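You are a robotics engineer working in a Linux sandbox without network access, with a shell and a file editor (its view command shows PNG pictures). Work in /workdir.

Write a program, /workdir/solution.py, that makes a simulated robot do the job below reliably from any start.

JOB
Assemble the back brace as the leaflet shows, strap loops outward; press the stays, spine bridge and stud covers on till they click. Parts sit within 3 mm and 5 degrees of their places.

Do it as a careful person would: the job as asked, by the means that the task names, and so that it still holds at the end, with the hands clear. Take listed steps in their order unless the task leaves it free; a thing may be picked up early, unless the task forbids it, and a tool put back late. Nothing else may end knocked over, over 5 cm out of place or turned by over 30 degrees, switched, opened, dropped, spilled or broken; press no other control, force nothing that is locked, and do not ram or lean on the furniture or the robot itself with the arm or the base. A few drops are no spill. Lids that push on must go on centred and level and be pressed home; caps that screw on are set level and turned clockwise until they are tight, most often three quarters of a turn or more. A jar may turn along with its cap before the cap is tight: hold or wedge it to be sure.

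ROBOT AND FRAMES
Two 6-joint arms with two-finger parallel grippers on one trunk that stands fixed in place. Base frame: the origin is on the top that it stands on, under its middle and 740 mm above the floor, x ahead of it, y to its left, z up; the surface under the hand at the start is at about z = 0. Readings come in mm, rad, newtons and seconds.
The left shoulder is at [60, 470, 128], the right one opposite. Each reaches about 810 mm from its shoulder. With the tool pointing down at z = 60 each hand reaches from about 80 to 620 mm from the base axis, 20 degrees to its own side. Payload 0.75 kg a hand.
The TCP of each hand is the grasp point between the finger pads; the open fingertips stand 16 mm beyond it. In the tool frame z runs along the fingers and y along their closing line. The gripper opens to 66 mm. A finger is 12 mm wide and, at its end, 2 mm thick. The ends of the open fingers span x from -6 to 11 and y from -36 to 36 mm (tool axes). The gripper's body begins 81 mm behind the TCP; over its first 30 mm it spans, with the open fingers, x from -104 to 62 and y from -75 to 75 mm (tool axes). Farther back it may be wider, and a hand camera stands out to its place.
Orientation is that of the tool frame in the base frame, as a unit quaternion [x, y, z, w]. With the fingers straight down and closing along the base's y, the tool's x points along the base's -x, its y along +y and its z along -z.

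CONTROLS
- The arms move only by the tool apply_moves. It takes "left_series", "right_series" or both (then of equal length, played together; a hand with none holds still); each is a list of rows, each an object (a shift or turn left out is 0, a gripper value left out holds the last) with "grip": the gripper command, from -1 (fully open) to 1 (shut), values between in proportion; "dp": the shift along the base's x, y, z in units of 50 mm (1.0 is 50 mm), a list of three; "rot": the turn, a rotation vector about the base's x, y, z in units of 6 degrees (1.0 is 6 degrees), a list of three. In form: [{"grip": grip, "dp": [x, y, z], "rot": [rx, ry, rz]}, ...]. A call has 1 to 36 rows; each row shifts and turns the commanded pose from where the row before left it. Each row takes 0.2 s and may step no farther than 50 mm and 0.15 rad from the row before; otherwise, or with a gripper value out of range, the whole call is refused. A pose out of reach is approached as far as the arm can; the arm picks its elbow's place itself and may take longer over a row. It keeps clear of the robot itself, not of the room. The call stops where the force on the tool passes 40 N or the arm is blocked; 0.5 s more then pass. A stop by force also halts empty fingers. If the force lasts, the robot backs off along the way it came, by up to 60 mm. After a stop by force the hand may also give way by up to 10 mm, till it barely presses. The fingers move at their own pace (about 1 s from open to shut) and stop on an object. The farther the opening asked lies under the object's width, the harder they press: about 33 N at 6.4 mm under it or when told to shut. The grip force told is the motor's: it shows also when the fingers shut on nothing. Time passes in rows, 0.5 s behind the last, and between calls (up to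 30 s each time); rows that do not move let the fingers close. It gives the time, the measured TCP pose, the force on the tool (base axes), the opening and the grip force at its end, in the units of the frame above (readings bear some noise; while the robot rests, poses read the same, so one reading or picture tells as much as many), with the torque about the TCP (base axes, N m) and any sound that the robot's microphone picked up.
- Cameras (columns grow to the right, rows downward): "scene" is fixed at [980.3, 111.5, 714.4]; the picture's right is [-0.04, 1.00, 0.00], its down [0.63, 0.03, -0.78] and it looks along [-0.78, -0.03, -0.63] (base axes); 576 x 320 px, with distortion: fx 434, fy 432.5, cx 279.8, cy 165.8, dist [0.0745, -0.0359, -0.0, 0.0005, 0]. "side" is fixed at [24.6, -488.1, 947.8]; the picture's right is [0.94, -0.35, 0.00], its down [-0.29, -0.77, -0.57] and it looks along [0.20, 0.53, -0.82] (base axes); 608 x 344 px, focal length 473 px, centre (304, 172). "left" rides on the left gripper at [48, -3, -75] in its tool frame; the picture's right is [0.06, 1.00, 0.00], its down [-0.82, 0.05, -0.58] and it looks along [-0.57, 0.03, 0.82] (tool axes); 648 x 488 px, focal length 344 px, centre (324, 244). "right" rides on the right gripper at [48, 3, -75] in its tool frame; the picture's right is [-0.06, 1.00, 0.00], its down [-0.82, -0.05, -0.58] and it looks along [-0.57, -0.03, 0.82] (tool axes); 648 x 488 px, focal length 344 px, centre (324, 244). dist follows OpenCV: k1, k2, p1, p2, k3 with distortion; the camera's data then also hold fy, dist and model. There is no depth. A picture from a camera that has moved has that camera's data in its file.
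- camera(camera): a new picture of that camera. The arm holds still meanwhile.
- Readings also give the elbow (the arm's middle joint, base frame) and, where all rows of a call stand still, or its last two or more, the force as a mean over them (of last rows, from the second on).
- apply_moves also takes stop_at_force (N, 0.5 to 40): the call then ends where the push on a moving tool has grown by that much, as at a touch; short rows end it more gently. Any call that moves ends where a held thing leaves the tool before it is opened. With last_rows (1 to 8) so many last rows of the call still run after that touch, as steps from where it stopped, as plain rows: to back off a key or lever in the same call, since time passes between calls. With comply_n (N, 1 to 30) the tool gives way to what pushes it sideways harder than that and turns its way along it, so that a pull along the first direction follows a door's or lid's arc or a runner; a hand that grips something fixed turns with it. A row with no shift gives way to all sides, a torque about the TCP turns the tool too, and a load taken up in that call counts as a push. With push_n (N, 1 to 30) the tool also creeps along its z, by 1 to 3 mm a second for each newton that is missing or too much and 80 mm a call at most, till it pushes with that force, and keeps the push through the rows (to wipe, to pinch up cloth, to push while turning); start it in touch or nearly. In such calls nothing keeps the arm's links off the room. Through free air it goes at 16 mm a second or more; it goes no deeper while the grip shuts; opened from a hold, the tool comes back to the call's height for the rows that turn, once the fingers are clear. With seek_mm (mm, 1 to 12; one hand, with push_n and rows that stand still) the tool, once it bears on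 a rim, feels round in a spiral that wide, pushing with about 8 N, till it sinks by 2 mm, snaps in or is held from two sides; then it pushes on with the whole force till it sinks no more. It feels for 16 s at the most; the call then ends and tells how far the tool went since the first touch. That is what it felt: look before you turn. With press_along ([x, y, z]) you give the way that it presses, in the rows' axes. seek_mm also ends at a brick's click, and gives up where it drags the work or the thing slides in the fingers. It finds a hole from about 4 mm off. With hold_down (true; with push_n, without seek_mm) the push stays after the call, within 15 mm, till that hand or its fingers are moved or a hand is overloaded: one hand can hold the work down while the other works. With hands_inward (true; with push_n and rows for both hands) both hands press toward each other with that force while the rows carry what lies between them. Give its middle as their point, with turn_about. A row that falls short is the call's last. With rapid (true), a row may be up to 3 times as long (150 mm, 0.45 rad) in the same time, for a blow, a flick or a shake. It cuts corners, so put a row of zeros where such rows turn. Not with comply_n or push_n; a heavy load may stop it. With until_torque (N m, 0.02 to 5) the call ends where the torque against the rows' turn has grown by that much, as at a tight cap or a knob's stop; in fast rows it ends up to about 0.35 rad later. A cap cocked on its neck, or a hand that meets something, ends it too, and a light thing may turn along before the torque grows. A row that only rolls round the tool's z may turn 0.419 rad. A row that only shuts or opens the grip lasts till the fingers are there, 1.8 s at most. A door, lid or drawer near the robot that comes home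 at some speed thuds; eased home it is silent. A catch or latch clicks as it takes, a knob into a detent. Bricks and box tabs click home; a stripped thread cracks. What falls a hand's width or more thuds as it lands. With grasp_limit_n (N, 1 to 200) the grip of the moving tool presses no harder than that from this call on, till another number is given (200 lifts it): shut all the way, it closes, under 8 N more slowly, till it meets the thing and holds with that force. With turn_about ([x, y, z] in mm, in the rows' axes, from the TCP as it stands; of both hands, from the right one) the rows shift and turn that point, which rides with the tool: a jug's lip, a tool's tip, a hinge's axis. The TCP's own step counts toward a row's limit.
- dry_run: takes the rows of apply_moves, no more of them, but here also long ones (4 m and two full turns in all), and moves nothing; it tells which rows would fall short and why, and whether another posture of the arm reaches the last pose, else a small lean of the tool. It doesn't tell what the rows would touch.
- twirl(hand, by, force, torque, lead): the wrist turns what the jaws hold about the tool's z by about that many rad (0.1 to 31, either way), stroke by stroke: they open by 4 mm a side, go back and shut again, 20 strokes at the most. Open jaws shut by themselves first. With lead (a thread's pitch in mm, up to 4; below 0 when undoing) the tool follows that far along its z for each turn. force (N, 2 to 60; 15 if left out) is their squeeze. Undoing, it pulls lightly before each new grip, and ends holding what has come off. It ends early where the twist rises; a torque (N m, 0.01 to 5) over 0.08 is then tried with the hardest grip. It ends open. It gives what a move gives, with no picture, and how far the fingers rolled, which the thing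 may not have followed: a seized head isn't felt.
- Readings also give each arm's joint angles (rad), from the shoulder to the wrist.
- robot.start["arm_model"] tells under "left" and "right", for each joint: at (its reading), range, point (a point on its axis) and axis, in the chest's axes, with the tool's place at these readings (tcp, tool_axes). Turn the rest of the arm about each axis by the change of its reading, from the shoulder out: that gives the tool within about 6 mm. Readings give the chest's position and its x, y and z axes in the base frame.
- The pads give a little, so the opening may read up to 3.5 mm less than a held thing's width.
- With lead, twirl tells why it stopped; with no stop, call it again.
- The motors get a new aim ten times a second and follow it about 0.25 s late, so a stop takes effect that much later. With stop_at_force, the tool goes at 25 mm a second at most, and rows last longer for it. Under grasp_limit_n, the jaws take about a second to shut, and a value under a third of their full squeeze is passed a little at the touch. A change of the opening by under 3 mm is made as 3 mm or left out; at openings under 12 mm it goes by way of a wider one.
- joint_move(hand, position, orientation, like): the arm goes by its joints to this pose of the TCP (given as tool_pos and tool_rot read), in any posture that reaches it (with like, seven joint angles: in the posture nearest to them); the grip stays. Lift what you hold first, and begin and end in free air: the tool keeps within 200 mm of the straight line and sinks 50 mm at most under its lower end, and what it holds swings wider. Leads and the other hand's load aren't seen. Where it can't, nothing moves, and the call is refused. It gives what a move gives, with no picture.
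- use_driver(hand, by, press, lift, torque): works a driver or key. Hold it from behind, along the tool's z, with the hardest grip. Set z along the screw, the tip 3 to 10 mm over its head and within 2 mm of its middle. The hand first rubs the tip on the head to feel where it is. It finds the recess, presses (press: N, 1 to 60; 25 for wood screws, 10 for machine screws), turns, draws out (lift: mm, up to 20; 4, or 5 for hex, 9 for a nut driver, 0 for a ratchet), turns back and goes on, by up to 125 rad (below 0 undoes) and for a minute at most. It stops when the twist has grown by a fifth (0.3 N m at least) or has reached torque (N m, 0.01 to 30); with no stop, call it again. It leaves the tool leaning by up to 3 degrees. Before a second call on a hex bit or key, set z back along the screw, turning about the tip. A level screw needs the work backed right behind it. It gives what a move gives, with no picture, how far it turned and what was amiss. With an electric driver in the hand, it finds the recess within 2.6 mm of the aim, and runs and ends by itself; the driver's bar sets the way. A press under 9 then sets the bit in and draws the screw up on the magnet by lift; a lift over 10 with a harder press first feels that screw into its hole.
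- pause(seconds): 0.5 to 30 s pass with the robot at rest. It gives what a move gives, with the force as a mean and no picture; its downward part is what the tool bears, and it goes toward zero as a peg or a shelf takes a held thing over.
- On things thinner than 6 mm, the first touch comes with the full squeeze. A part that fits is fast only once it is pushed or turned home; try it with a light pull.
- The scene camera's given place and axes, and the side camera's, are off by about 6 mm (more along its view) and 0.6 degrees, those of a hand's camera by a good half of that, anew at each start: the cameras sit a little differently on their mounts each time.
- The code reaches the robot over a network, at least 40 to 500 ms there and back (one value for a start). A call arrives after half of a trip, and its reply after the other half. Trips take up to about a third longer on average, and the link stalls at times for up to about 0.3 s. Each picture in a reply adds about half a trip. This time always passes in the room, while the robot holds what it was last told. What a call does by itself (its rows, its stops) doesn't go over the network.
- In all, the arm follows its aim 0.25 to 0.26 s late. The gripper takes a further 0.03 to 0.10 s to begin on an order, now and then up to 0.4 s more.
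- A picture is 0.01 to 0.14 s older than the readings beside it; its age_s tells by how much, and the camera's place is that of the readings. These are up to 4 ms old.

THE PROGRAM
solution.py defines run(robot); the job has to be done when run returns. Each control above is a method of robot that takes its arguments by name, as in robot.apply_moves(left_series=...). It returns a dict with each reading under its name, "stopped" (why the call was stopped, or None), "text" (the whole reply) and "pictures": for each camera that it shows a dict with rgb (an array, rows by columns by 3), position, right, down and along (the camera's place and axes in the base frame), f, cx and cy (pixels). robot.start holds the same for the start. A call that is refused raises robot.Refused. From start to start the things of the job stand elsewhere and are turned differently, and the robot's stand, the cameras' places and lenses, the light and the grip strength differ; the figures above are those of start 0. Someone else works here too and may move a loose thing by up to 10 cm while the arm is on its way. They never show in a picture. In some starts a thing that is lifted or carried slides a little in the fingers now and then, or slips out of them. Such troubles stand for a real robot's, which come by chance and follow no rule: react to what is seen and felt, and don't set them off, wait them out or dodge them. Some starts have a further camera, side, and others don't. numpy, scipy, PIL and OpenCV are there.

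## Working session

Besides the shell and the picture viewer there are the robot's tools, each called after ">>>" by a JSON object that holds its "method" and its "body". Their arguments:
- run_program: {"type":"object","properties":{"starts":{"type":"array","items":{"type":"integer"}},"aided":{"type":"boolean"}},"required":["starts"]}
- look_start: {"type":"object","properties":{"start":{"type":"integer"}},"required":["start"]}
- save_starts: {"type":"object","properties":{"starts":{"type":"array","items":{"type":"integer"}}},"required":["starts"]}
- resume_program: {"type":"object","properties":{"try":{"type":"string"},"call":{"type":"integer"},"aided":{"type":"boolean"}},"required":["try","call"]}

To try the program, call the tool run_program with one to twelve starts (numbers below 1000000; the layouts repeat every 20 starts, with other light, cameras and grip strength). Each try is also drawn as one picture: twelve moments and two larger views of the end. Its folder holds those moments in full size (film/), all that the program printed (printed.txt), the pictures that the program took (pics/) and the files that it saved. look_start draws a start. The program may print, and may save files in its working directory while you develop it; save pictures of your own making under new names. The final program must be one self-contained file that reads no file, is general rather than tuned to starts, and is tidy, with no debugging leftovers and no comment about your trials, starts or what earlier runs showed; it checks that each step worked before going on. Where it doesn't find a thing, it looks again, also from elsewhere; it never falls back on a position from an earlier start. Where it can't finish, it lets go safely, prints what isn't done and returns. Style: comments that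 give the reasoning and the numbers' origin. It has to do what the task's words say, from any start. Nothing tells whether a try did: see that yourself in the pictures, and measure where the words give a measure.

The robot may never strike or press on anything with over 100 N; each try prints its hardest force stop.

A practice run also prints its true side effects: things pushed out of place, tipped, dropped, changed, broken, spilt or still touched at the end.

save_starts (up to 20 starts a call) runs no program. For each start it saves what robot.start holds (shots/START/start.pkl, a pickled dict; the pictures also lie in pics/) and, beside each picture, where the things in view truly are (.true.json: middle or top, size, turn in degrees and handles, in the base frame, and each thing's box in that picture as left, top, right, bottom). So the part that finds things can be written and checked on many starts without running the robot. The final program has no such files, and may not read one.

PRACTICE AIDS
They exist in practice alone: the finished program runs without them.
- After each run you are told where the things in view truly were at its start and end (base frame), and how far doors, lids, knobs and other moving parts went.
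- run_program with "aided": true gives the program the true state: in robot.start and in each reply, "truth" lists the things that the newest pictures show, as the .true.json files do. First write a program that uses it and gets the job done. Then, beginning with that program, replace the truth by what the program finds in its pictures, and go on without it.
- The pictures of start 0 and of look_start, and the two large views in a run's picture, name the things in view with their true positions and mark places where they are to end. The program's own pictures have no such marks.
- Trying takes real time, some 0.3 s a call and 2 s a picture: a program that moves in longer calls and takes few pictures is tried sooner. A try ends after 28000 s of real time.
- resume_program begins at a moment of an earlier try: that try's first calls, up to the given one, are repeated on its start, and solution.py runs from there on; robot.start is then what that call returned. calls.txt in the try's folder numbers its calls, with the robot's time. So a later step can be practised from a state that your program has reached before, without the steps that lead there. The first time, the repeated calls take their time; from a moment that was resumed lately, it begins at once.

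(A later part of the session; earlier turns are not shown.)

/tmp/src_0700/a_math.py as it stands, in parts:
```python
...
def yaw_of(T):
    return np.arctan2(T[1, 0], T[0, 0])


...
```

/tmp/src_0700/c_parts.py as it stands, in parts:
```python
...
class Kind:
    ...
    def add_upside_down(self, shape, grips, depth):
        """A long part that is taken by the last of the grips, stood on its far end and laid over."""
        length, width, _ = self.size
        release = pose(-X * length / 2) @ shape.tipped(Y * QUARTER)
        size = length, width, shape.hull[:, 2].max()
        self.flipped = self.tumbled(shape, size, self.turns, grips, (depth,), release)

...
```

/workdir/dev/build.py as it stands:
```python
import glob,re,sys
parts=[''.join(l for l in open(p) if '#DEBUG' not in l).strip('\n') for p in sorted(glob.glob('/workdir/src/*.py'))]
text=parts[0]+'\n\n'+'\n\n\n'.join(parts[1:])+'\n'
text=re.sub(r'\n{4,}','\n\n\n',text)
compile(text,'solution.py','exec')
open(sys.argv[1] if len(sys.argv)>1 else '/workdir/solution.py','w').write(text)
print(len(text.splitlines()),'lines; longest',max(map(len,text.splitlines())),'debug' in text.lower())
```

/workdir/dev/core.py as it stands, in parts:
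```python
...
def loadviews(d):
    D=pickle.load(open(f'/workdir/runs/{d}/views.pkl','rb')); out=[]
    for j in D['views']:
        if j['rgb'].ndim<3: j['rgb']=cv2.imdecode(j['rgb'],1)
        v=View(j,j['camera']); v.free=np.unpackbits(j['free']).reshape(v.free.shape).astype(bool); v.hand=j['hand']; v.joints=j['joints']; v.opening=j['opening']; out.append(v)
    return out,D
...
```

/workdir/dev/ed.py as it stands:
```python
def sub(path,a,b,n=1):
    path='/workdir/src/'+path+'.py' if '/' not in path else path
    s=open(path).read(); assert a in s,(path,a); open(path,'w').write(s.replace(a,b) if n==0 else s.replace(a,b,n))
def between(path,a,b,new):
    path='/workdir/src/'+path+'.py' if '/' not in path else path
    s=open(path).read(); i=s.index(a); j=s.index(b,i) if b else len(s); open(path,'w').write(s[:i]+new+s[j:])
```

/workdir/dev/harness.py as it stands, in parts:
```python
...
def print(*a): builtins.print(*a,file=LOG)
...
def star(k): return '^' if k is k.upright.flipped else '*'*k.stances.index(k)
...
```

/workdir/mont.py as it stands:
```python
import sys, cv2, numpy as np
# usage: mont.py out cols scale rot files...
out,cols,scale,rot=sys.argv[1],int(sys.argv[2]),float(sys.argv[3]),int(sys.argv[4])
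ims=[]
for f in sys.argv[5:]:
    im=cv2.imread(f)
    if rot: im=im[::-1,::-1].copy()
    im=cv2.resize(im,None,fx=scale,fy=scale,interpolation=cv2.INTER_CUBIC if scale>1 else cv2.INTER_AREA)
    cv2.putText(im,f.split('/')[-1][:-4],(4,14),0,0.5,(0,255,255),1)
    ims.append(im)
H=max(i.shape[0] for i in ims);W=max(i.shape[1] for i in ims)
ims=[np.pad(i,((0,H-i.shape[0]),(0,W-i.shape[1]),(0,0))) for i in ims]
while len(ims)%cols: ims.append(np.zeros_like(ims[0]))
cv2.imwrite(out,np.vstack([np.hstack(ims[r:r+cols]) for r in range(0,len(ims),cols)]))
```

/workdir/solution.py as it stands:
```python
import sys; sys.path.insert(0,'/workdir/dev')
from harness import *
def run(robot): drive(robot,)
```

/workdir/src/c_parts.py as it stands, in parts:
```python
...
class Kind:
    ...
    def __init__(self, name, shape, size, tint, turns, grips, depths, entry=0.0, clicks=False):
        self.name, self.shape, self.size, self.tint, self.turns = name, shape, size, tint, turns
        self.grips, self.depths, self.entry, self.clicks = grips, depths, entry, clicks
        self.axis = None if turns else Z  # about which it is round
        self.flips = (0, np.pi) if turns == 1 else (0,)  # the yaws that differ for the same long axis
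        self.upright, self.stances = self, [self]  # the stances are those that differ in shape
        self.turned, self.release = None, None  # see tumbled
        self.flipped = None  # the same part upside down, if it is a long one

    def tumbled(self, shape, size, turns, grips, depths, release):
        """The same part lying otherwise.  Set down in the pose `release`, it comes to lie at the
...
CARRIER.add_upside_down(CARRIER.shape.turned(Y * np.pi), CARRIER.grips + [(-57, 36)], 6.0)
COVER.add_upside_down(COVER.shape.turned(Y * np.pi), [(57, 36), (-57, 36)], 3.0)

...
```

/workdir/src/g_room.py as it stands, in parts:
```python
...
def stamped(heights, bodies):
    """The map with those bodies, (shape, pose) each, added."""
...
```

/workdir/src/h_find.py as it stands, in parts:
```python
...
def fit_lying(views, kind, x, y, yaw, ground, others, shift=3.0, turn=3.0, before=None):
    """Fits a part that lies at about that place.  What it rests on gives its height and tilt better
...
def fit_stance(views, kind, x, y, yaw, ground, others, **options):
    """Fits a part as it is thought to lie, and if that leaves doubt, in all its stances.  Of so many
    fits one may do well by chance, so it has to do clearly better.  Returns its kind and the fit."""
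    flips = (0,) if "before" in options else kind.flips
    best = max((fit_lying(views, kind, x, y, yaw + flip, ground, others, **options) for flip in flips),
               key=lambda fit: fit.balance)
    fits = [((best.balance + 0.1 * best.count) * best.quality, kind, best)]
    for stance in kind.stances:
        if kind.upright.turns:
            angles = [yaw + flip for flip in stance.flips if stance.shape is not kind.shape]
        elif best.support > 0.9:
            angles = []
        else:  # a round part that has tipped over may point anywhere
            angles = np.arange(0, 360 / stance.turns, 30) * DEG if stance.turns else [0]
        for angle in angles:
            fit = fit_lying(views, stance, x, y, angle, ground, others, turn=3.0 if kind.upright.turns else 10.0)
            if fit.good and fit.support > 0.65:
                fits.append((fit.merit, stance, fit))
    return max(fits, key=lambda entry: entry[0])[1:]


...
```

```bash
cd /workdir; cat > dev/tstance.py <<'E'
# margins of the stance decision in the approach views of harness runs
import sys,glob; sys.path.insert(0,'/workdir/dev')
from harness import *
import core
ground0=stamped(np.zeros(MAP_CELLS,np.float32),[(JIG,ORIGIN),(PANEL,ORIGIN)])
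K={k.name:k for k in (LONG_STAY,SHORT_STAY,BRIDGE,CARRIER,PULLEY,COVER,CAP)}
def margins(view,kind,T,others):
    ground=stamped(ground0,others[1:])
    best=fit_lying([view],kind,*T[:2,3],yaw_of(T),ground,others,shift=.8,turn=.6,before=T)
    mine=(best.balance+.1*best.count)*best.quality; alt=[]
    for stance in kind.stances:
        if kind.upright.turns: angles=[yaw_of(T)+f for f in stance.flips if stance.shape is not kind.shape]
        else: angles=[] if best.support>.9 else np.arange(0,360/stance.turns,30)*DEG if stance.turns else [0]
        for a in angles:
            f=fit_lying([view],stance,*T[:2,3],a,ground,others,turn=3. if kind.upright.turns else 10.)
            if f.good and f.support>.65 and stance is not kind: alt.append((round(f.merit/mine,2),star(stance)))
    return round(best.support,2),round(best.weakest,2),max(alt,default=None)
if __name__=='__main__':
  for run in sys.argv[2:]:
    vs,D=loadviews(run)
    for i,(v,j) in enumerate(zip(vs,D['views'])):
        for what,P,T in j.get('fits',[]):
            if what!='lying': continue
            b=sorted(j['bodies'],key=lambda b:np.linalg.norm(b[1][:3,3]-T[:3,3]))
            if b[0][0].split()[-1] not in sys.argv[1].split(',') and b[0][0] not in sys.argv[1].split(','): continue
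            print(run,i,b[0][0],T[:3,3].round(),margins(v,K[b[0][0]],T,[(PANEL,ORIGIN)]+[(K[n].shape,p) for n,p in b[1:]]))
E
R="048_start109 023_start1 023_start5 025_start14 027_start11 028_start3 033_start12 035_start19 036_start17"
python dev/tstance.py "carrier,pulley cover" $R 2>&1 | cut -c1-150
```

```text
048_start109 64 pulley carrier [ 25. 175.  16.] (np.float64(0.86), np.float64(0.7), (np.float64(0.98), '^'))
048_start109 67 pulley carrier [ -14. -183.   15.] (np.float64(0.89), np.float64(0.65), None)
048_start109 98 pulley cover [ -30. -255.    8.] (np.float64(1.0), np.float64(1.0), None)
048_start109 101 pulley cover [  25. -345.   16.] (np.float64(0.99), np.float64(1.0), None)
025_start14 10 pulley cover [ -23. -246.    7.] (np.float64(1.0), np.float64(1.0), (np.float64(0.35), '^'))
025_start14 12 pulley cover [-258.  -60.    0.] (np.float64(1.0), np.float64(1.0), None)
027_start11 40 pulley carrier [ 25. 175.  17.] (np.float64(0.92), np.float64(0.83), (np.float64(0.75), '^'))
027_start11 43 pulley carrier [  25. -175.   16.] (np.float64(0.91), np.float64(0.84), (np.float64(0.75), '^'))
035_start19 14 pulley carrier [ 25. 176.  17.] (np.float64(0.89), np.float64(0.67), (np.float64(0.94), '^'))
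035_start19 15 pulley carrier [-282.  156.    0.] (np.float64(0.96), np.float64(0.92), (np.float64(0.2), '^'))
035_start19 26 pulley carrier [-119.  214.    8.] (np.float64(0.52), np.float64(0.21), (np.float64(4.66), '^'))
035_start19 37 pulley carrier [-88. 203.   9.] (np.float64(0.97), np.float64(0.96), (np.float64(0.19), '^'))
036_start17 10 pulley cover [   3. -130.   18.] (np.float64(0.71), np.float64(0.42), None)
036_start17 11 pulley cover [ -90. -288.    9.] (np.float64(0.8), np.float64(0.08), None)
```

```bash
cd /workdir/dev; PYTHONPATH=. python - <<'E'
from ed import *
sub('c_parts','''        self.flipped = None  # the same part upside down, if it is a long one
''','''        self.flipped = None  # the same part upside down, if it is a long one
        self.odds = 1.0  # weighs its fit against those of the other stances
''')
sub('c_parts','''COVER.add_upside_down(''','''CARRIER.flipped.odds = 0.7  # without the pins' faint edges, it would suit an upright one on the rails as well
COVER.add_upside_down(''')
sub('h_find','''* best.quality, kind, best)]''','''* best.quality * kind.odds, kind, best)]''')
sub('h_find','''fits.append((fit.merit, stance, fit))''','''fits.append((fit.merit * stance.odds, stance, fit))''')
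E
cd ..; R="048_start109 047_start107 047_start108 023_start1 023_start5 025_start14 027_start11 028_start3 033_start12 035_start19 036_start17 040_start43"
python dev/tstance.py "stay,pulley,stud cover" $R 2>&1 | sed 's/np.float64//g' | cut -c1-150
```

```text
048_start109 24 long stay [ 24. 366.  17.] ((0.97), (0.94), None)
048_start109 27 long stay [ 24. 278.  17.] ((0.95), (0.75), ((0.38), '*'))
048_start109 31 short stay [ 25. 322.  17.] ((0.94), (0.83), None)
048_start109 56 short stay [ 25. 234.  17.] ((0.97), (0.94), None)
048_start109 58 short stay [-246.   48.    0.] ((1.0), (1.0), ((0.46), '*'))
048_start109 70 pulley [-296.  -33.   -0.] ((0.88), (0.83), None)
048_start109 73 pulley [-237.  -84.   -0.] ((0.97), (1.0), None)
048_start109 76 pulley [-169. -114.    9.] ((0.83), (0.67), None)
048_start109 79 pulley [-301. -145.   -0.] ((0.85), (0.73), None)
048_start109 82 pulley [-120. -170.    8.] ((0.84), (0.67), None)
048_start109 85 pulley [-188. -177.    9.] ((0.87), (0.76), None)
048_start109 104 stud cover [-127.  382.    9.] ((0.89), (0.85), ((0.46), '**'))
048_start109 107 stud cover [-98. 294.   9.] ((0.97), (1.0), None)
048_start109 110 stud cover [-133.  285.    9.] ((0.96), (0.96), None)
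048_start109 112 stud cover [-246.   36.    0.] ((0.91), (0.85), None)
048_start109 115 stud cover [-128.  223.    9.] ((0.97), (1.0), None)
047_start107 24 long stay [ 24. 366.  17.] ((1.0), (1.0), ((0.72), '*'))
047_start107 27 long stay [ 24. 278.  17.] ((1.0), (1.0), None)
047_start107 30 short stay [ 24. 322.  17.] ((0.99), (1.0), ((0.34), '*'))
047_start107 33 short stay [ 25. 234.  17.] ((0.98), (0.86), None)
047_start108 24 long stay [ 25. 365.  17.] ((0.98), (0.95), ((0.56), '*'))
047_start108 27 long stay [ 25. 277.  17.] ((1.0), (1.0), None)
047_start108 30 short stay [ 25. 321.  17.] ((0.97), (0.91), ((0.44), '*'))
047_start108 33 short stay [ 25. 233.  17.] ((0.99), (1.0), ((0.45), '*'))
023_start1 24 long stay [ 24. 365.  17.] ((1.0), (1.0), None)
023_start1 27 long stay [ 25. 277.  16.] ((1.0), (1.0), None)
023_start1 29 long stay [-258.   12.    0.] ((0.96), (0.12), ((0.92), '*'))
023_start1 50 long stay [ 0. 12. 19.] ((0.95), (0.48), ((0.59), '*'))
023_start5 24 long stay [ 24. 365.  17.] ((0.99), (1.0), ((0.46), '*'))
023_start5 27 long stay [ 24. 278.  17.] ((1.0), (1.0), None)
023_start5 30 short stay [ 24. 321.  17.] ((0.99), (1.0), ((0.37), '*'))
027_start11 24 long stay [ 25. 366.  17.] ((0.93), (0.79), None)
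027_start11 27 long stay [ 25. 278.  17.] ((0.94), (0.82), None)
027_start11 30 short stay [ 25. 322.  17.] ((0.94), (0.83), ((0.54), '*'))
027_start11 33 short stay [ 25. 233.  17.] ((0.88), (0.67), ((0.44), '*'))
027_start11 46 pulley [-153. -104.    8.] ((0.97), (1.0), None)
028_start3 0 stud cover [-230.  179.    0.] ((0.58), (0.53), ((4.32), '**'))
028_start3 41 stud cover [-229.  179.   -0.] ((0.71), (0.59), ((1.85), '**'))
028_start3 42 stud cover [-150.  180.    9.] ((0.43), (0.39), ((-0.62), '*'))
028_start3 43 stud cover [-126.   96.    9.] ((0.46), (0.36), ((-2.59), '*'))
028_start3 44 stud cover [-102.  168.    9.] ((0.97), (1.0), None)
033_start12 10 short stay [ 45. 262.  17.] ((0.98), (0.99), ((0.48), '*'))
033_start12 23 short stay [ 1. 48. 12.] ((1.0), (1.0), ((0.43), '*'))
033_start12 24 short stay [-282.  108.    0.] ((1.0), (1.0), None)
033_start12 25 short stay [-306.  144.    0.] ((0.93), (0.13), None)
036_start17 14 stud cover [-170.  340.    8.] ((0.94), (0.93), None)
036_start17 17 stud cover [-183.  211.    9.] ((1.0), (1.0), None)
036_start17 20 stud cover [-338.  168.   -0.] ((0.89), (0.82), ((0.64), '**'))
036_start17 24 stud cover [-188.  142.    8.] ((0.93), (0.91), None)
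```

```bash
cd /workdir; python dev/build.py && cp solution.py dev/solution_v4.py; df -h /workdir | tail -1
```

```text
2307 lines; longest 120 False
/dev/vda        252G  3.7G   78G   5% /
```

>>> {"method": "run_program", "body": {"starts": [129,127,111,112,113,114]}}

```text
start 129: the program ran to its end; ended at 1910 s after 1077 calls; force stops 0; side effects: none; picture: runs/049_start129/film.png
truly, at the start (base frame, mm): pulley carrier middle [367.0, -219.0, 23.0], turned 84.0 degrees; lace pulley middle [143.0, -129.0, 4.0], turned -14.0 degrees; lace pulley middle [211.0, -159.0, 13.0], turned -27.0 degrees; lace pulley middle [84.0, -77.0, 4.0], turned -124.0 degrees; pulley cover middle [350.0, -300.0, 16.0], turned 99.0 degrees; pulley carrier middle [405.0, 122.0, 24.0], turned -90.0 degrees; lace pulley middle [192.0, -222.0, 13.0], turned -170.0 degrees; lace pulley middle [79.0, -189.0, 4.0], turned -179.0 degrees; lace pulley middle [260.0, -215.0, 13.0], turned 126.0 degrees; pulley cover middle [405.0, -390.0, 24.0], turned -90.0 degrees; short stay middle [405.0, 276.0, 21.0], turned -90.0 degrees; long stay middle [405.0, 320.0, 21.0], turned -90.0 degrees; long stay middle [405.0, 232.0, 21.0], turned -90.0 degrees; short stay middle [405.0, 188.0, 21.0], turned -90.0 degrees; stud cover middle [247.0, 240.0, 15.0], turned 53.0 degrees; stud cover middle [253.0, 337.0, 15.0], turned -30.0 degrees
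truly, at the end (base frame, mm): pulley carrier middle [382.0, -143.0, 20.0], turned -90.0 degrees; lace pulley middle [379.0, 44.0, 22.0], turned 32.0 degrees; lace pulley middle [348.0, 43.0, 22.0], turned -40.0 degrees; lace pulley middle [410.0, 45.0, 22.0], turned -2.0 degrees; pulley cover middle [379.0, 44.0, 25.0], turned -90.0 degrees; pulley carrier middle [379.0, 52.0, 20.0], turned 90.0 degrees; lace pulley middle [351.0, -135.0, 22.0], turned 162.0 degrees; lace pulley middle [412.0, -135.0, 22.0], turned 120.0 degrees; lace pulley middle [382.0, -135.0, 22.0], turned 96.0 degrees; pulley cover middle [381.0, -135.0, 25.0], turned -90.0 degrees; short stay middle [380.0, 3.0, 17.0], turned -90.0 degrees; long stay middle [380.0, -29.0, 17.0], turned -90.0 degrees; long stay middle [381.0, -61.0, 17.0], turned -89.0 degrees; short stay middle [381.0, -93.0, 17.0], turned 90.0 degrees; stud cover middle [441.0, -135.0, 38.0], turned -6.0 degrees; stud cover middle [440.0, 45.0, 38.0], turned 16.0 degrees
Trouble in step 2: the long stay does not sit at its place.
The brace is assembled.

start 127: the program ran to its end; ended at 1448 s after 1001 calls; force stops 0; side effects: none; picture: runs/049_start127/film.png
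truly, at the start (base frame, mm): pulley carrier middle [391.0, -184.0, 24.0], turned -100.0 degrees; lace pulley middle [145.0, 42.0, 4.0], turned 142.0 degrees; lace pulley middle [189.0, -110.0, 13.0], turned -91.0 degrees; lace pulley middle [97.0, -42.0, 4.0], turned 175.0 degrees; pulley cover middle [405.0, -265.0, 24.0], turned -90.0 degrees; pulley carrier middle [405.0, 172.0, 24.0], turned -90.0 degrees; lace pulley middle [157.0, -182.0, 4.0], turned -41.0 degrees; lace pulley middle [148.0, -45.0, 4.0], turned -64.0 degrees; lace pulley middle [146.0, -279.0, 4.0], turned -109.0 degrees; pulley cover middle [482.0, -333.0, 13.0], turned -103.0 degrees; short stay middle [405.0, 326.0, 21.0], turned -90.0 degrees; long stay middle [405.0, 370.0, 21.0], turned -90.0 degrees; long stay middle [405.0, 282.0, 21.0], turned -90.0 degrees; short stay middle [405.0, 238.0, 21.0], turned -90.0 degrees; stud cover middle [269.0, 290.0, 15.0], turned -83.0 degrees; stud cover middle [262.0, 244.0, 15.0], turned -99.0 degrees
truly, at the end (base frame, mm): pulley carrier middle [381.0, -93.0, 20.0], turned -90.0 degrees; lace pulley middle [411.0, 96.0, 22.0], turned -172.0 degrees; lace pulley middle [413.0, -85.0, 22.0], turned -142.0 degrees; lace pulley middle [380.0, 96.0, 22.0], turned -140.0 degrees; pulley cover middle [381.0, 95.0, 25.0], turned 90.0 degrees; pulley carrier middle [380.0, 104.0, 20.0], turned 90.0 degrees; lace pulley middle [349.0, 96.0, 22.0], turned -20.0 degrees; pulley cover middle [381.0, -84.0, 25.0], turned -90.0 degrees; short stay middle [381.0, 53.0, 17.0], turned -90.0 degrees; long stay middle [381.0, 21.0, 17.0], turned -90.0 degrees; long stay middle [381.0, -11.0, 17.0], turned -90.0 degrees; short stay middle [381.0, -43.0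, 17.0], turned -90.0 degrees; stud cover middle [321.0, 95.0, 38.0], turned -101.0 degrees; stud cover middle [441.0, -85.0, 38.0], turned -157.0 degrees; stud cover middle [321.0, -85.0, 38.0], turned 166.0 degrees; stud cover middle [441.0, 95.0, 38.0], turned -77.0 degrees
The brace is assembled.

start 111: the program ran to its end; ended at 1587 s after 1017 calls; force stops 0; side effects: none; picture: runs/049_start111/film.png
truly, at the start (base frame, mm): pulley carrier middle [405.0, -178.0, 24.0], turned -90.0 degrees; lace pulley middle [259.0, -229.0, 13.0], turned 110.0 degrees; lace pulley middle [157.0, -197.0, 4.0], turned -102.0 degrees; lace pulley middle [180.0, -101.0, 10.0], turned -48.0 degrees; pulley cover middle [442.0, -262.0, 16.0], turned -90.0 degrees; pulley carrier middle [405.0, 172.0, 24.0], turned -90.0 degrees; lace pulley middle [227.0, -99.0, 13.0], turned -7.0 degrees; lace pulley middle [225.0, -277.0, 13.0], turned 100.0 degrees; lace pulley middle [142.0, -279.0, 4.0], turned 99.0 degrees; pulley cover middle [405.0, -340.0, 24.0], turned -90.0 degrees; short stay middle [405.0, 326.0, 21.0], turned -90.0 degrees; long stay middle [405.0, 370.0, 21.0], turned -90.0 degrees; long stay middle [405.0, 282.0, 21.0], turned -90.0 degrees; short stay middle [405.0, 238.0, 21.0], turned -90.0 degrees; stud cover middle [150.0, 147.0, 6.0], turned 116.0 degrees; stud cover middle [227.0, 158.0, 15.0], turned 162.0 degrees
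truly, at the end (base frame, mm): pulley carrier middle [382.0, -93.0, 20.0], turned -90.0 degrees; lace pulley middle [413.0, -85.0, 22.0], turned 95.0 degrees; lace pulley middle [351.0, 95.0, 22.0], turned -28.0 degrees; lace pulley middle [381.0, 95.0, 22.0], turned 76.0 degrees; pulley cover middle [381.0, 95.0, 25.0], turned 90.0 degrees; pulley carrier middle [381.0, 103.0, 20.0], turned 90.0 degrees; lace pulley middle [412.0, 95.0, 22.0], turned 23.0 degrees; lace pulley middle [382.0, -85.0, 22.0], turned 85.0 degrees; lace pulley middle [351.0, -85.0, 22.0], turned 70.0 degrees; pulley cover middle [382.0, -85.0, 25.0], turned -90.0 degrees; short stay middle [381.0, 52.0, 17.0], turned -90.0 degrees; long stay middle [381.0, 20.0, 17.0], turned -90.0 degrees; long stay middle [381.0, -12.0, 17.0], turned -90.0 degrees; short stay middle [381.0, -44.0, 17.0], turned -90.0 degrees; stud cover middle [321.0, -86.0, 38.0], turned 86.0 degrees; stud cover middle [441.0, -85.0, 38.0], turned 160.0 degrees
Trouble in step 14: the pulley cover is no longer where it was.
The brace is assembled.

start 112: the program ran to its end; ended at 1416 s after 962 calls; force stops 0; side effects: none; picture: runs/049_start112/film.png
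truly, at the start (base frame, mm): pulley carrier middle [405.0, -128.0, 24.0], turned -90.0 degrees; lace pulley middle [112.0, 67.0, 4.0], turned 101.0 degrees; lace pulley middle [149.0, -3.0, 4.0], turned 164.0 degrees; lace pulley middle [104.0, -94.0, 4.0], turned 97.0 degrees; pulley cover middle [426.0, -230.0, 16.0], turned 87.0 degrees; pulley carrier middle [405.0, 222.0, 24.0], turned -90.0 degrees; lace pulley middle [145.0, -185.0, 4.0], turned -57.0 degrees; lace pulley middle [234.0, -185.0, 13.0], turned 93.0 degrees; lace pulley middle [201.0, -239.0, 13.0], turned -30.0 degrees; pulley cover middle [405.0, -290.0, 24.0], turned -90.0 degrees; short stay middle [405.0, 376.0, 21.0], turned -90.0 degrees; long stay middle [405.0, 420.0, 21.0], turned -90.0 degrees; long stay middle [405.0, 332.0, 21.0], turned -90.0 degrees; short stay middle [405.0, 288.0, 21.0], turned -90.0 degrees; stud cover middle [289.0, 417.0, 15.0], turned -112.0 degrees; stud cover middle [150.0, 268.0, 6.0], turned 149.0 degrees
truly, at the end (base frame, mm): pulley carrier middle [380.0, -43.0, 20.0], turned -90.0 degrees; lace pulley middle [411.0, 144.0, 22.0], turned 147.0 degrees; lace pulley middle [380.0, 145.0, 22.0], turned -152.0 degrees; lace pulley middle [350.0, 144.0, 22.0], turned 156.0 degrees; pulley cover middle [381.0, 145.0, 25.0], turned -90.0 degrees; pulley carrier middle [381.0, 153.0, 20.0], turned 89.0 degrees; lace pulley middle [411.0, -35.0, 22.0], turned -90.0 degrees; lace pulley middle [380.0, -35.0, 22.0], turned 79.0 degrees; lace pulley middle [350.0, -34.0, 22.0], turned -60.0 degrees; pulley cover middle [380.0, -35.0, 25.0], turned -90.0 degrees; short stay middle [381.0, 103.0, 17.0], turned -90.0 degrees; long stay middle [381.0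, 71.0, 17.0], turned -90.0 degrees; long stay middle [380.0, 39.0, 17.0], turned -90.0 degrees; short stay middle [380.0, 7.0, 17.0], turned -90.0 degrees; stud cover middle [441.0, 144.0, 38.0], turned -142.0 degrees; stud cover middle [440.0, -36.0, 38.0], turned 88.0 degrees
The brace is assembled.

start 113: the program ran to its end; ended at 1551 s after 1024 calls; force stops 0; side effects: none; picture: runs/049_start113/film.png
truly, at the start (base frame, mm): pulley carrier middle [385.0, -141.0, 21.0], turned 82.0 degrees; lace pulley middle [189.0, -204.0, 13.0], turned -45.0 degrees; lace pulley middle [168.0, 101.0, 4.0], turned 163.0 degrees; lace pulley middle [144.0, -241.0, 4.0], turned 125.0 degrees; pulley cover middle [405.0, -215.0, 24.0], turned -90.0 degrees; pulley carrier middle [405.0, 222.0, 24.0], turned -90.0 degrees; lace pulley middle [171.0, -108.0, 4.0], turned -150.0 degrees; lace pulley middle [231.0, -122.0, 13.0], turned -5.0 degrees; lace pulley middle [133.0, -60.0, 4.0], turned 41.0 degrees; pulley cover middle [323.0, -302.0, 16.0], turned -102.0 degrees; short stay middle [405.0, 376.0, 21.0], turned -90.0 degrees; long stay middle [405.0, 420.0, 21.0], turned -90.0 degrees; long stay middle [405.0, 332.0, 21.0], turned -90.0 degrees; short stay middle [405.0, 288.0, 21.0], turned -90.0 degrees; stud cover middle [213.0, 327.0, 15.0], turned -19.0 degrees; stud cover middle [145.0, 209.0, 6.0], turned -40.0 degrees
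truly, at the end (base frame, mm): pulley carrier middle [381.0, -43.0, 20.0], turned -90.0 degrees; lace pulley middle [381.0, -34.0, 22.0], turned -59.0 degrees; lace pulley middle [411.0, 145.0, 22.0], turned 133.0 degrees; lace pulley middle [350.0, -35.0, 22.0], turned 79.0 degrees; pulley cover middle [381.0, 145.0, 25.0], turned 90.0 degrees; pulley carrier middle [380.0, 153.0, 20.0], turned 90.0 degrees; lace pulley middle [349.0, 146.0, 22.0], turned -30.0 degrees; lace pulley middle [412.0, -35.0, 22.0], turned -20.0 degrees; lace pulley middle [380.0, 145.0, 22.0], turned 71.0 degrees; pulley cover middle [381.0, -35.0, 25.0], turned -90.0 degrees; short stay middle [381.0, 103.0, 17.0], turned -90.0 degrees; long stay middle [381.0, 71.0, 17.0], turned -90.0 degrees; long stay middle [381.0, 39.0, 17.0], turned -90.0 degrees; short stay middle [381.0, 7.0, 17.0], turned -90.0 degrees; stud cover middle [441.0, 145.0, 38.0], turned -20.0 degrees; stud cover middle [441.0, -35.0, 38.0], turned -73.0 degrees
Trouble in step 7: the pulley carrier is no longer where it was.
The brace is assembled.

start 114: the program ran to its end; ended at 1483 s after 991 calls; force stops 0; side effects: none; picture: runs/049_start114/film.png
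truly, at the start (base frame, mm): pulley carrier middle [405.0, -128.0, 24.0], turned -90.0 degrees; lace pulley middle [146.0, -162.0, 4.0], turned 29.0 degrees; lace pulley middle [164.0, 46.0, 4.0], turned 82.0 degrees; lace pulley middle [88.0, -15.0, 4.0], turned 111.0 degrees; pulley cover middle [356.0, -191.0, 16.0], turned 92.0 degrees; pulley carrier middle [405.0, 222.0, 24.0], turned -90.0 degrees; lace pulley middle [195.0, -90.0, 13.0], turned 82.0 degrees; lace pulley middle [253.0, -135.0, 13.0], turned -60.0 degrees; lace pulley middle [156.0, -225.0, 4.0], turned -88.0 degrees; pulley cover middle [426.0, -314.0, 16.0], turned -93.0 degrees; short stay middle [405.0, 376.0, 21.0], turned -90.0 degrees; long stay middle [405.0, 420.0, 21.0], turned -90.0 degrees; long stay middle [405.0, 332.0, 21.0], turned -90.0 degrees; short stay middle [405.0, 288.0, 21.0], turned -90.0 degrees; stud cover middle [276.0, 425.0, 15.0], turned 55.0 degrees; stud cover middle [254.0, 312.0, 15.0], turned 50.0 degrees
truly, at the end (base frame, mm): pulley carrier middle [381.0, -43.0, 20.0], turned -90.0 degrees; lace pulley middle [381.0, -35.0, 22.0], turned -1.0 degrees; lace pulley middle [412.0, 145.0, 22.0], turned 66.0 degrees; lace pulley middle [381.0, 145.0, 22.0], turned 143.0 degrees; pulley cover middle [382.0, 144.0, 25.0], turned -90.0 degrees; pulley carrier middle [381.0, 153.0, 20.0], turned 90.0 degrees; lace pulley middle [351.0, 145.0, 22.0], turned 142.0 degrees; lace pulley middle [412.0, -36.0, 22.0], turned -76.0 degrees; lace pulley middle [351.0, -35.0, 22.0], turned -133.0 degrees; pulley cover middle [381.0, -35.0, 25.0], turned -90.0 degrees; short stay middle [381.0, 102.0, 17.0], turned -90.0 degrees; long stay middle [381.0, 70.0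, 17.0], turned -90.0 degrees; long stay middle [381.0, 38.0, 17.0], turned -90.0 degrees; short stay middle [381.0, 6.0, 17.0], turned -90.0 degrees; stud cover middle [441.0, 144.0, 38.0], turned 23.0 degrees; stud cover middle [441.0, -36.0, 38.0], turned 81.0 degrees
The brace is assembled.
```

```bash
cd /workdir; cat > dev/ends.py <<'E'
import sys,glob,cv2,numpy as np
ims=[]
for d in sorted(glob.glob(f'/workdir/runs/{sys.argv[1]}_start*')):
    im=cv2.imread(d+'/film.png'); c=im[620:980,:640].copy(); cv2.putText(c,d.split('_')[-1],(5,350),0,.7,(0,0,255),2); ims.append(c)
while len(ims)%3: ims.append(np.zeros_like(ims[0]))
cv2.imwrite('/tmp/m.png',np.vstack([np.hstack(ims[i:i+3]) for i in range(0,len(ims),3)]))
E
python dev/ends.py 049; for s in 129 111 113; do ls runs/049_start$s/pics | grep png | sort -n | tr '\n' ' ' | sed 's/.png//g; s/_left/L/g; s/_right/R/g' | cut -c130-900; echo; done
```

```text
065R 067R 069R 072R 079L 094L 114L 147L 161L 175L 194L 201L 204L 206L 208L 210L 213R 215R 218R 220R 222R 227R 240R 258R 284L 298L 317L 341L 354L 373R 386R 404R 429R 441R 462R 489L 501L 527L 533R 552R 572R 579L 591L 608L 612L 624L 642L 648R 660R 677R 681R 693R 711R 715R 727R 744R 748R 761R 777R 780R 782R 784R 786R 788R 791L 794L 796L 798L 800L 805R 817R 841R 845R 858R 880R 886L 898L 915L 943L 955L 973L 999L 1012L 1031R 1043R 1059R 1087L 1099L 1115L 

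063R 065R 068R 070R 077L 092L 110L 134L 154L 172L 204L 218L 237L 260L 274L 291L 320L 332L 349L 372L 385L 407L 413R 426R 449R 455L 468L 486L 490L 508L 525L 529L 551L 571L 577R 590R 608R 612R 625R 642R 646R 659R 675R 678R 680R 682R 684R 686R 690L 692L 694L 696L 698L 703R 709R 711R 713R 715R 717R 720L 723L 725L 727L 729L 734R 747R 763L 781L 802L 808R 821R 844R 850L 862L 880L 901L 913L 932L 957R 970R 989R 1016L 1028L 1048L 

063R 066R 068R 070R 077L 092L 112L 137L 151L 170L 198L 212L 231L 257L 271L 289L 312L 325L 345L 370L 383L 404L 410R 417R 419R 421R 423R 425R 428L 430L 432L 434L 436L 442R 461R 484R 491L 503L 520L 524L 536L 553L 559R 572R 589L 601L 619L 625R 638R 655R 659R 671R 687R 691R 703R 720R 723R 725R 727R 729R 731R 734L 736L 738L 740L 742L 747R 761R 776L 794L 813L 820R 834R 853R 859L 871L 891L 915L 928L 946L 967L 979L 997L 1023L 1036L 1053L 
```

View /tmp/m.png

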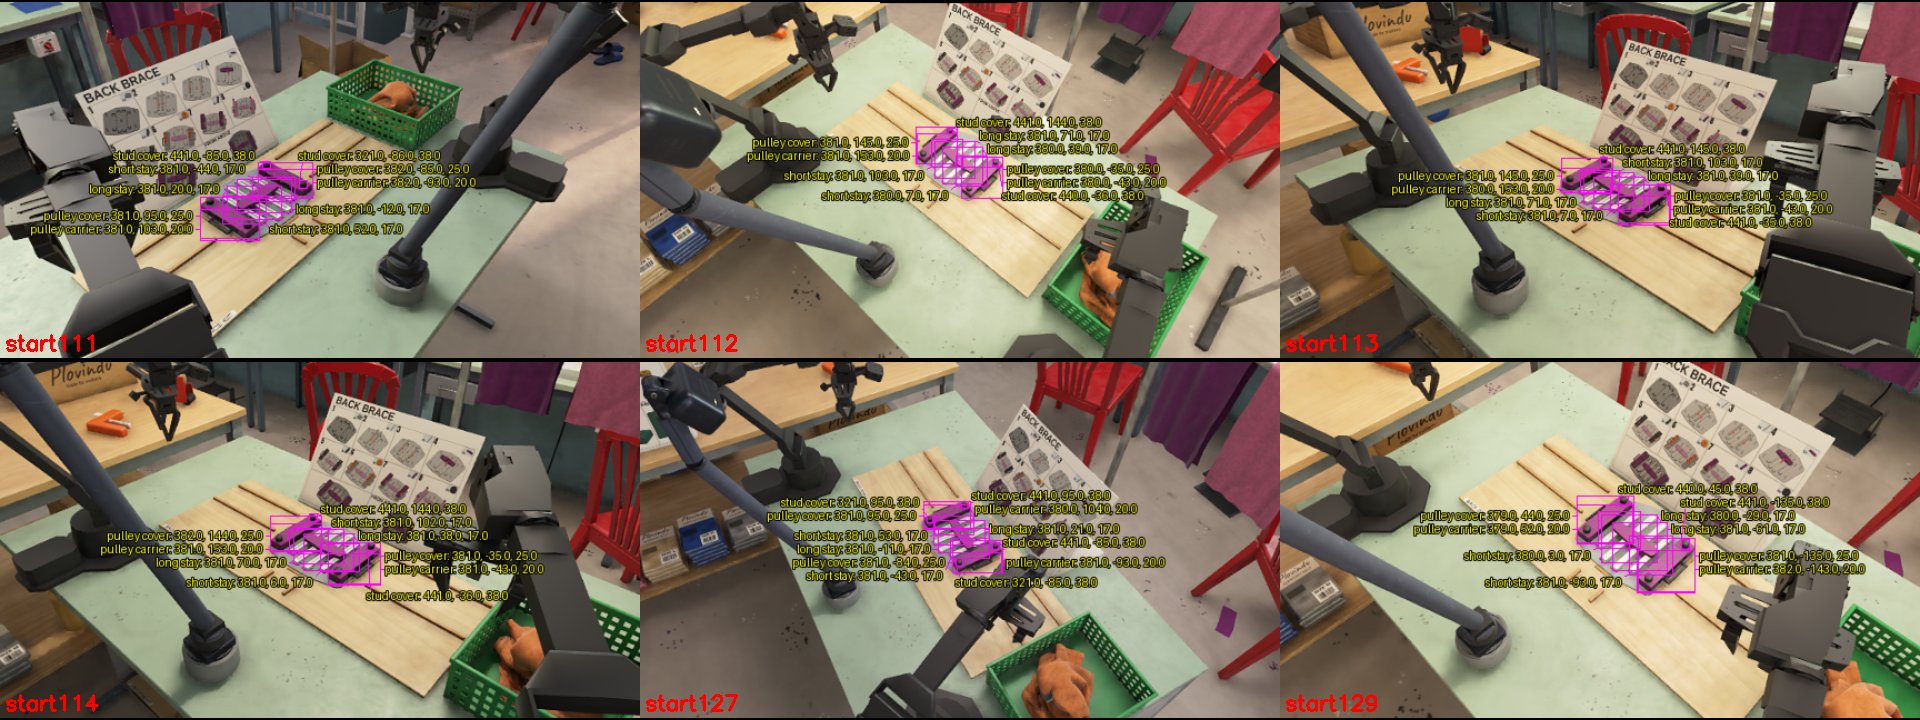

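```bash
cd /workdir; python mont.py /tmp/m.png 3 0.8 0 runs/049_start111/pics/{703,734}_right.png runs/049_start129/pics/194_left.png runs/049_start113/pics/{410,442}_right.png runs/049_start129/pics/201_left.png
```

```text
(no output)
```

View /tmp/m.png

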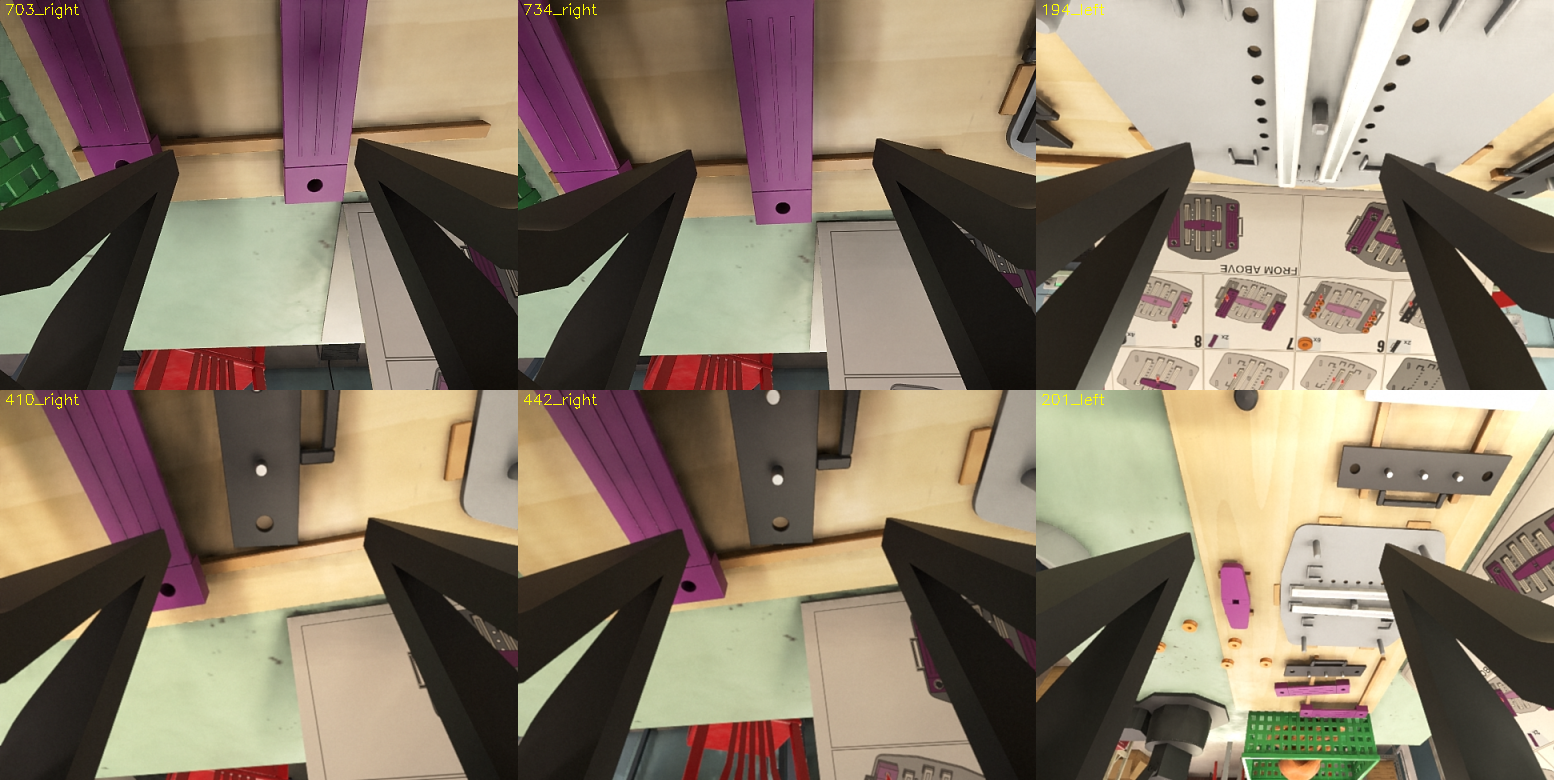

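```bash
cd /workdir && python dev/build.py && cmp solution.py dev/solution_v4.py && echo same; wc -l solution.py; ls runs | tail -3
```

```text
2307 lines; longest 120 False
same
2307 solution.py
049_start114
049_start127
049_start129
```

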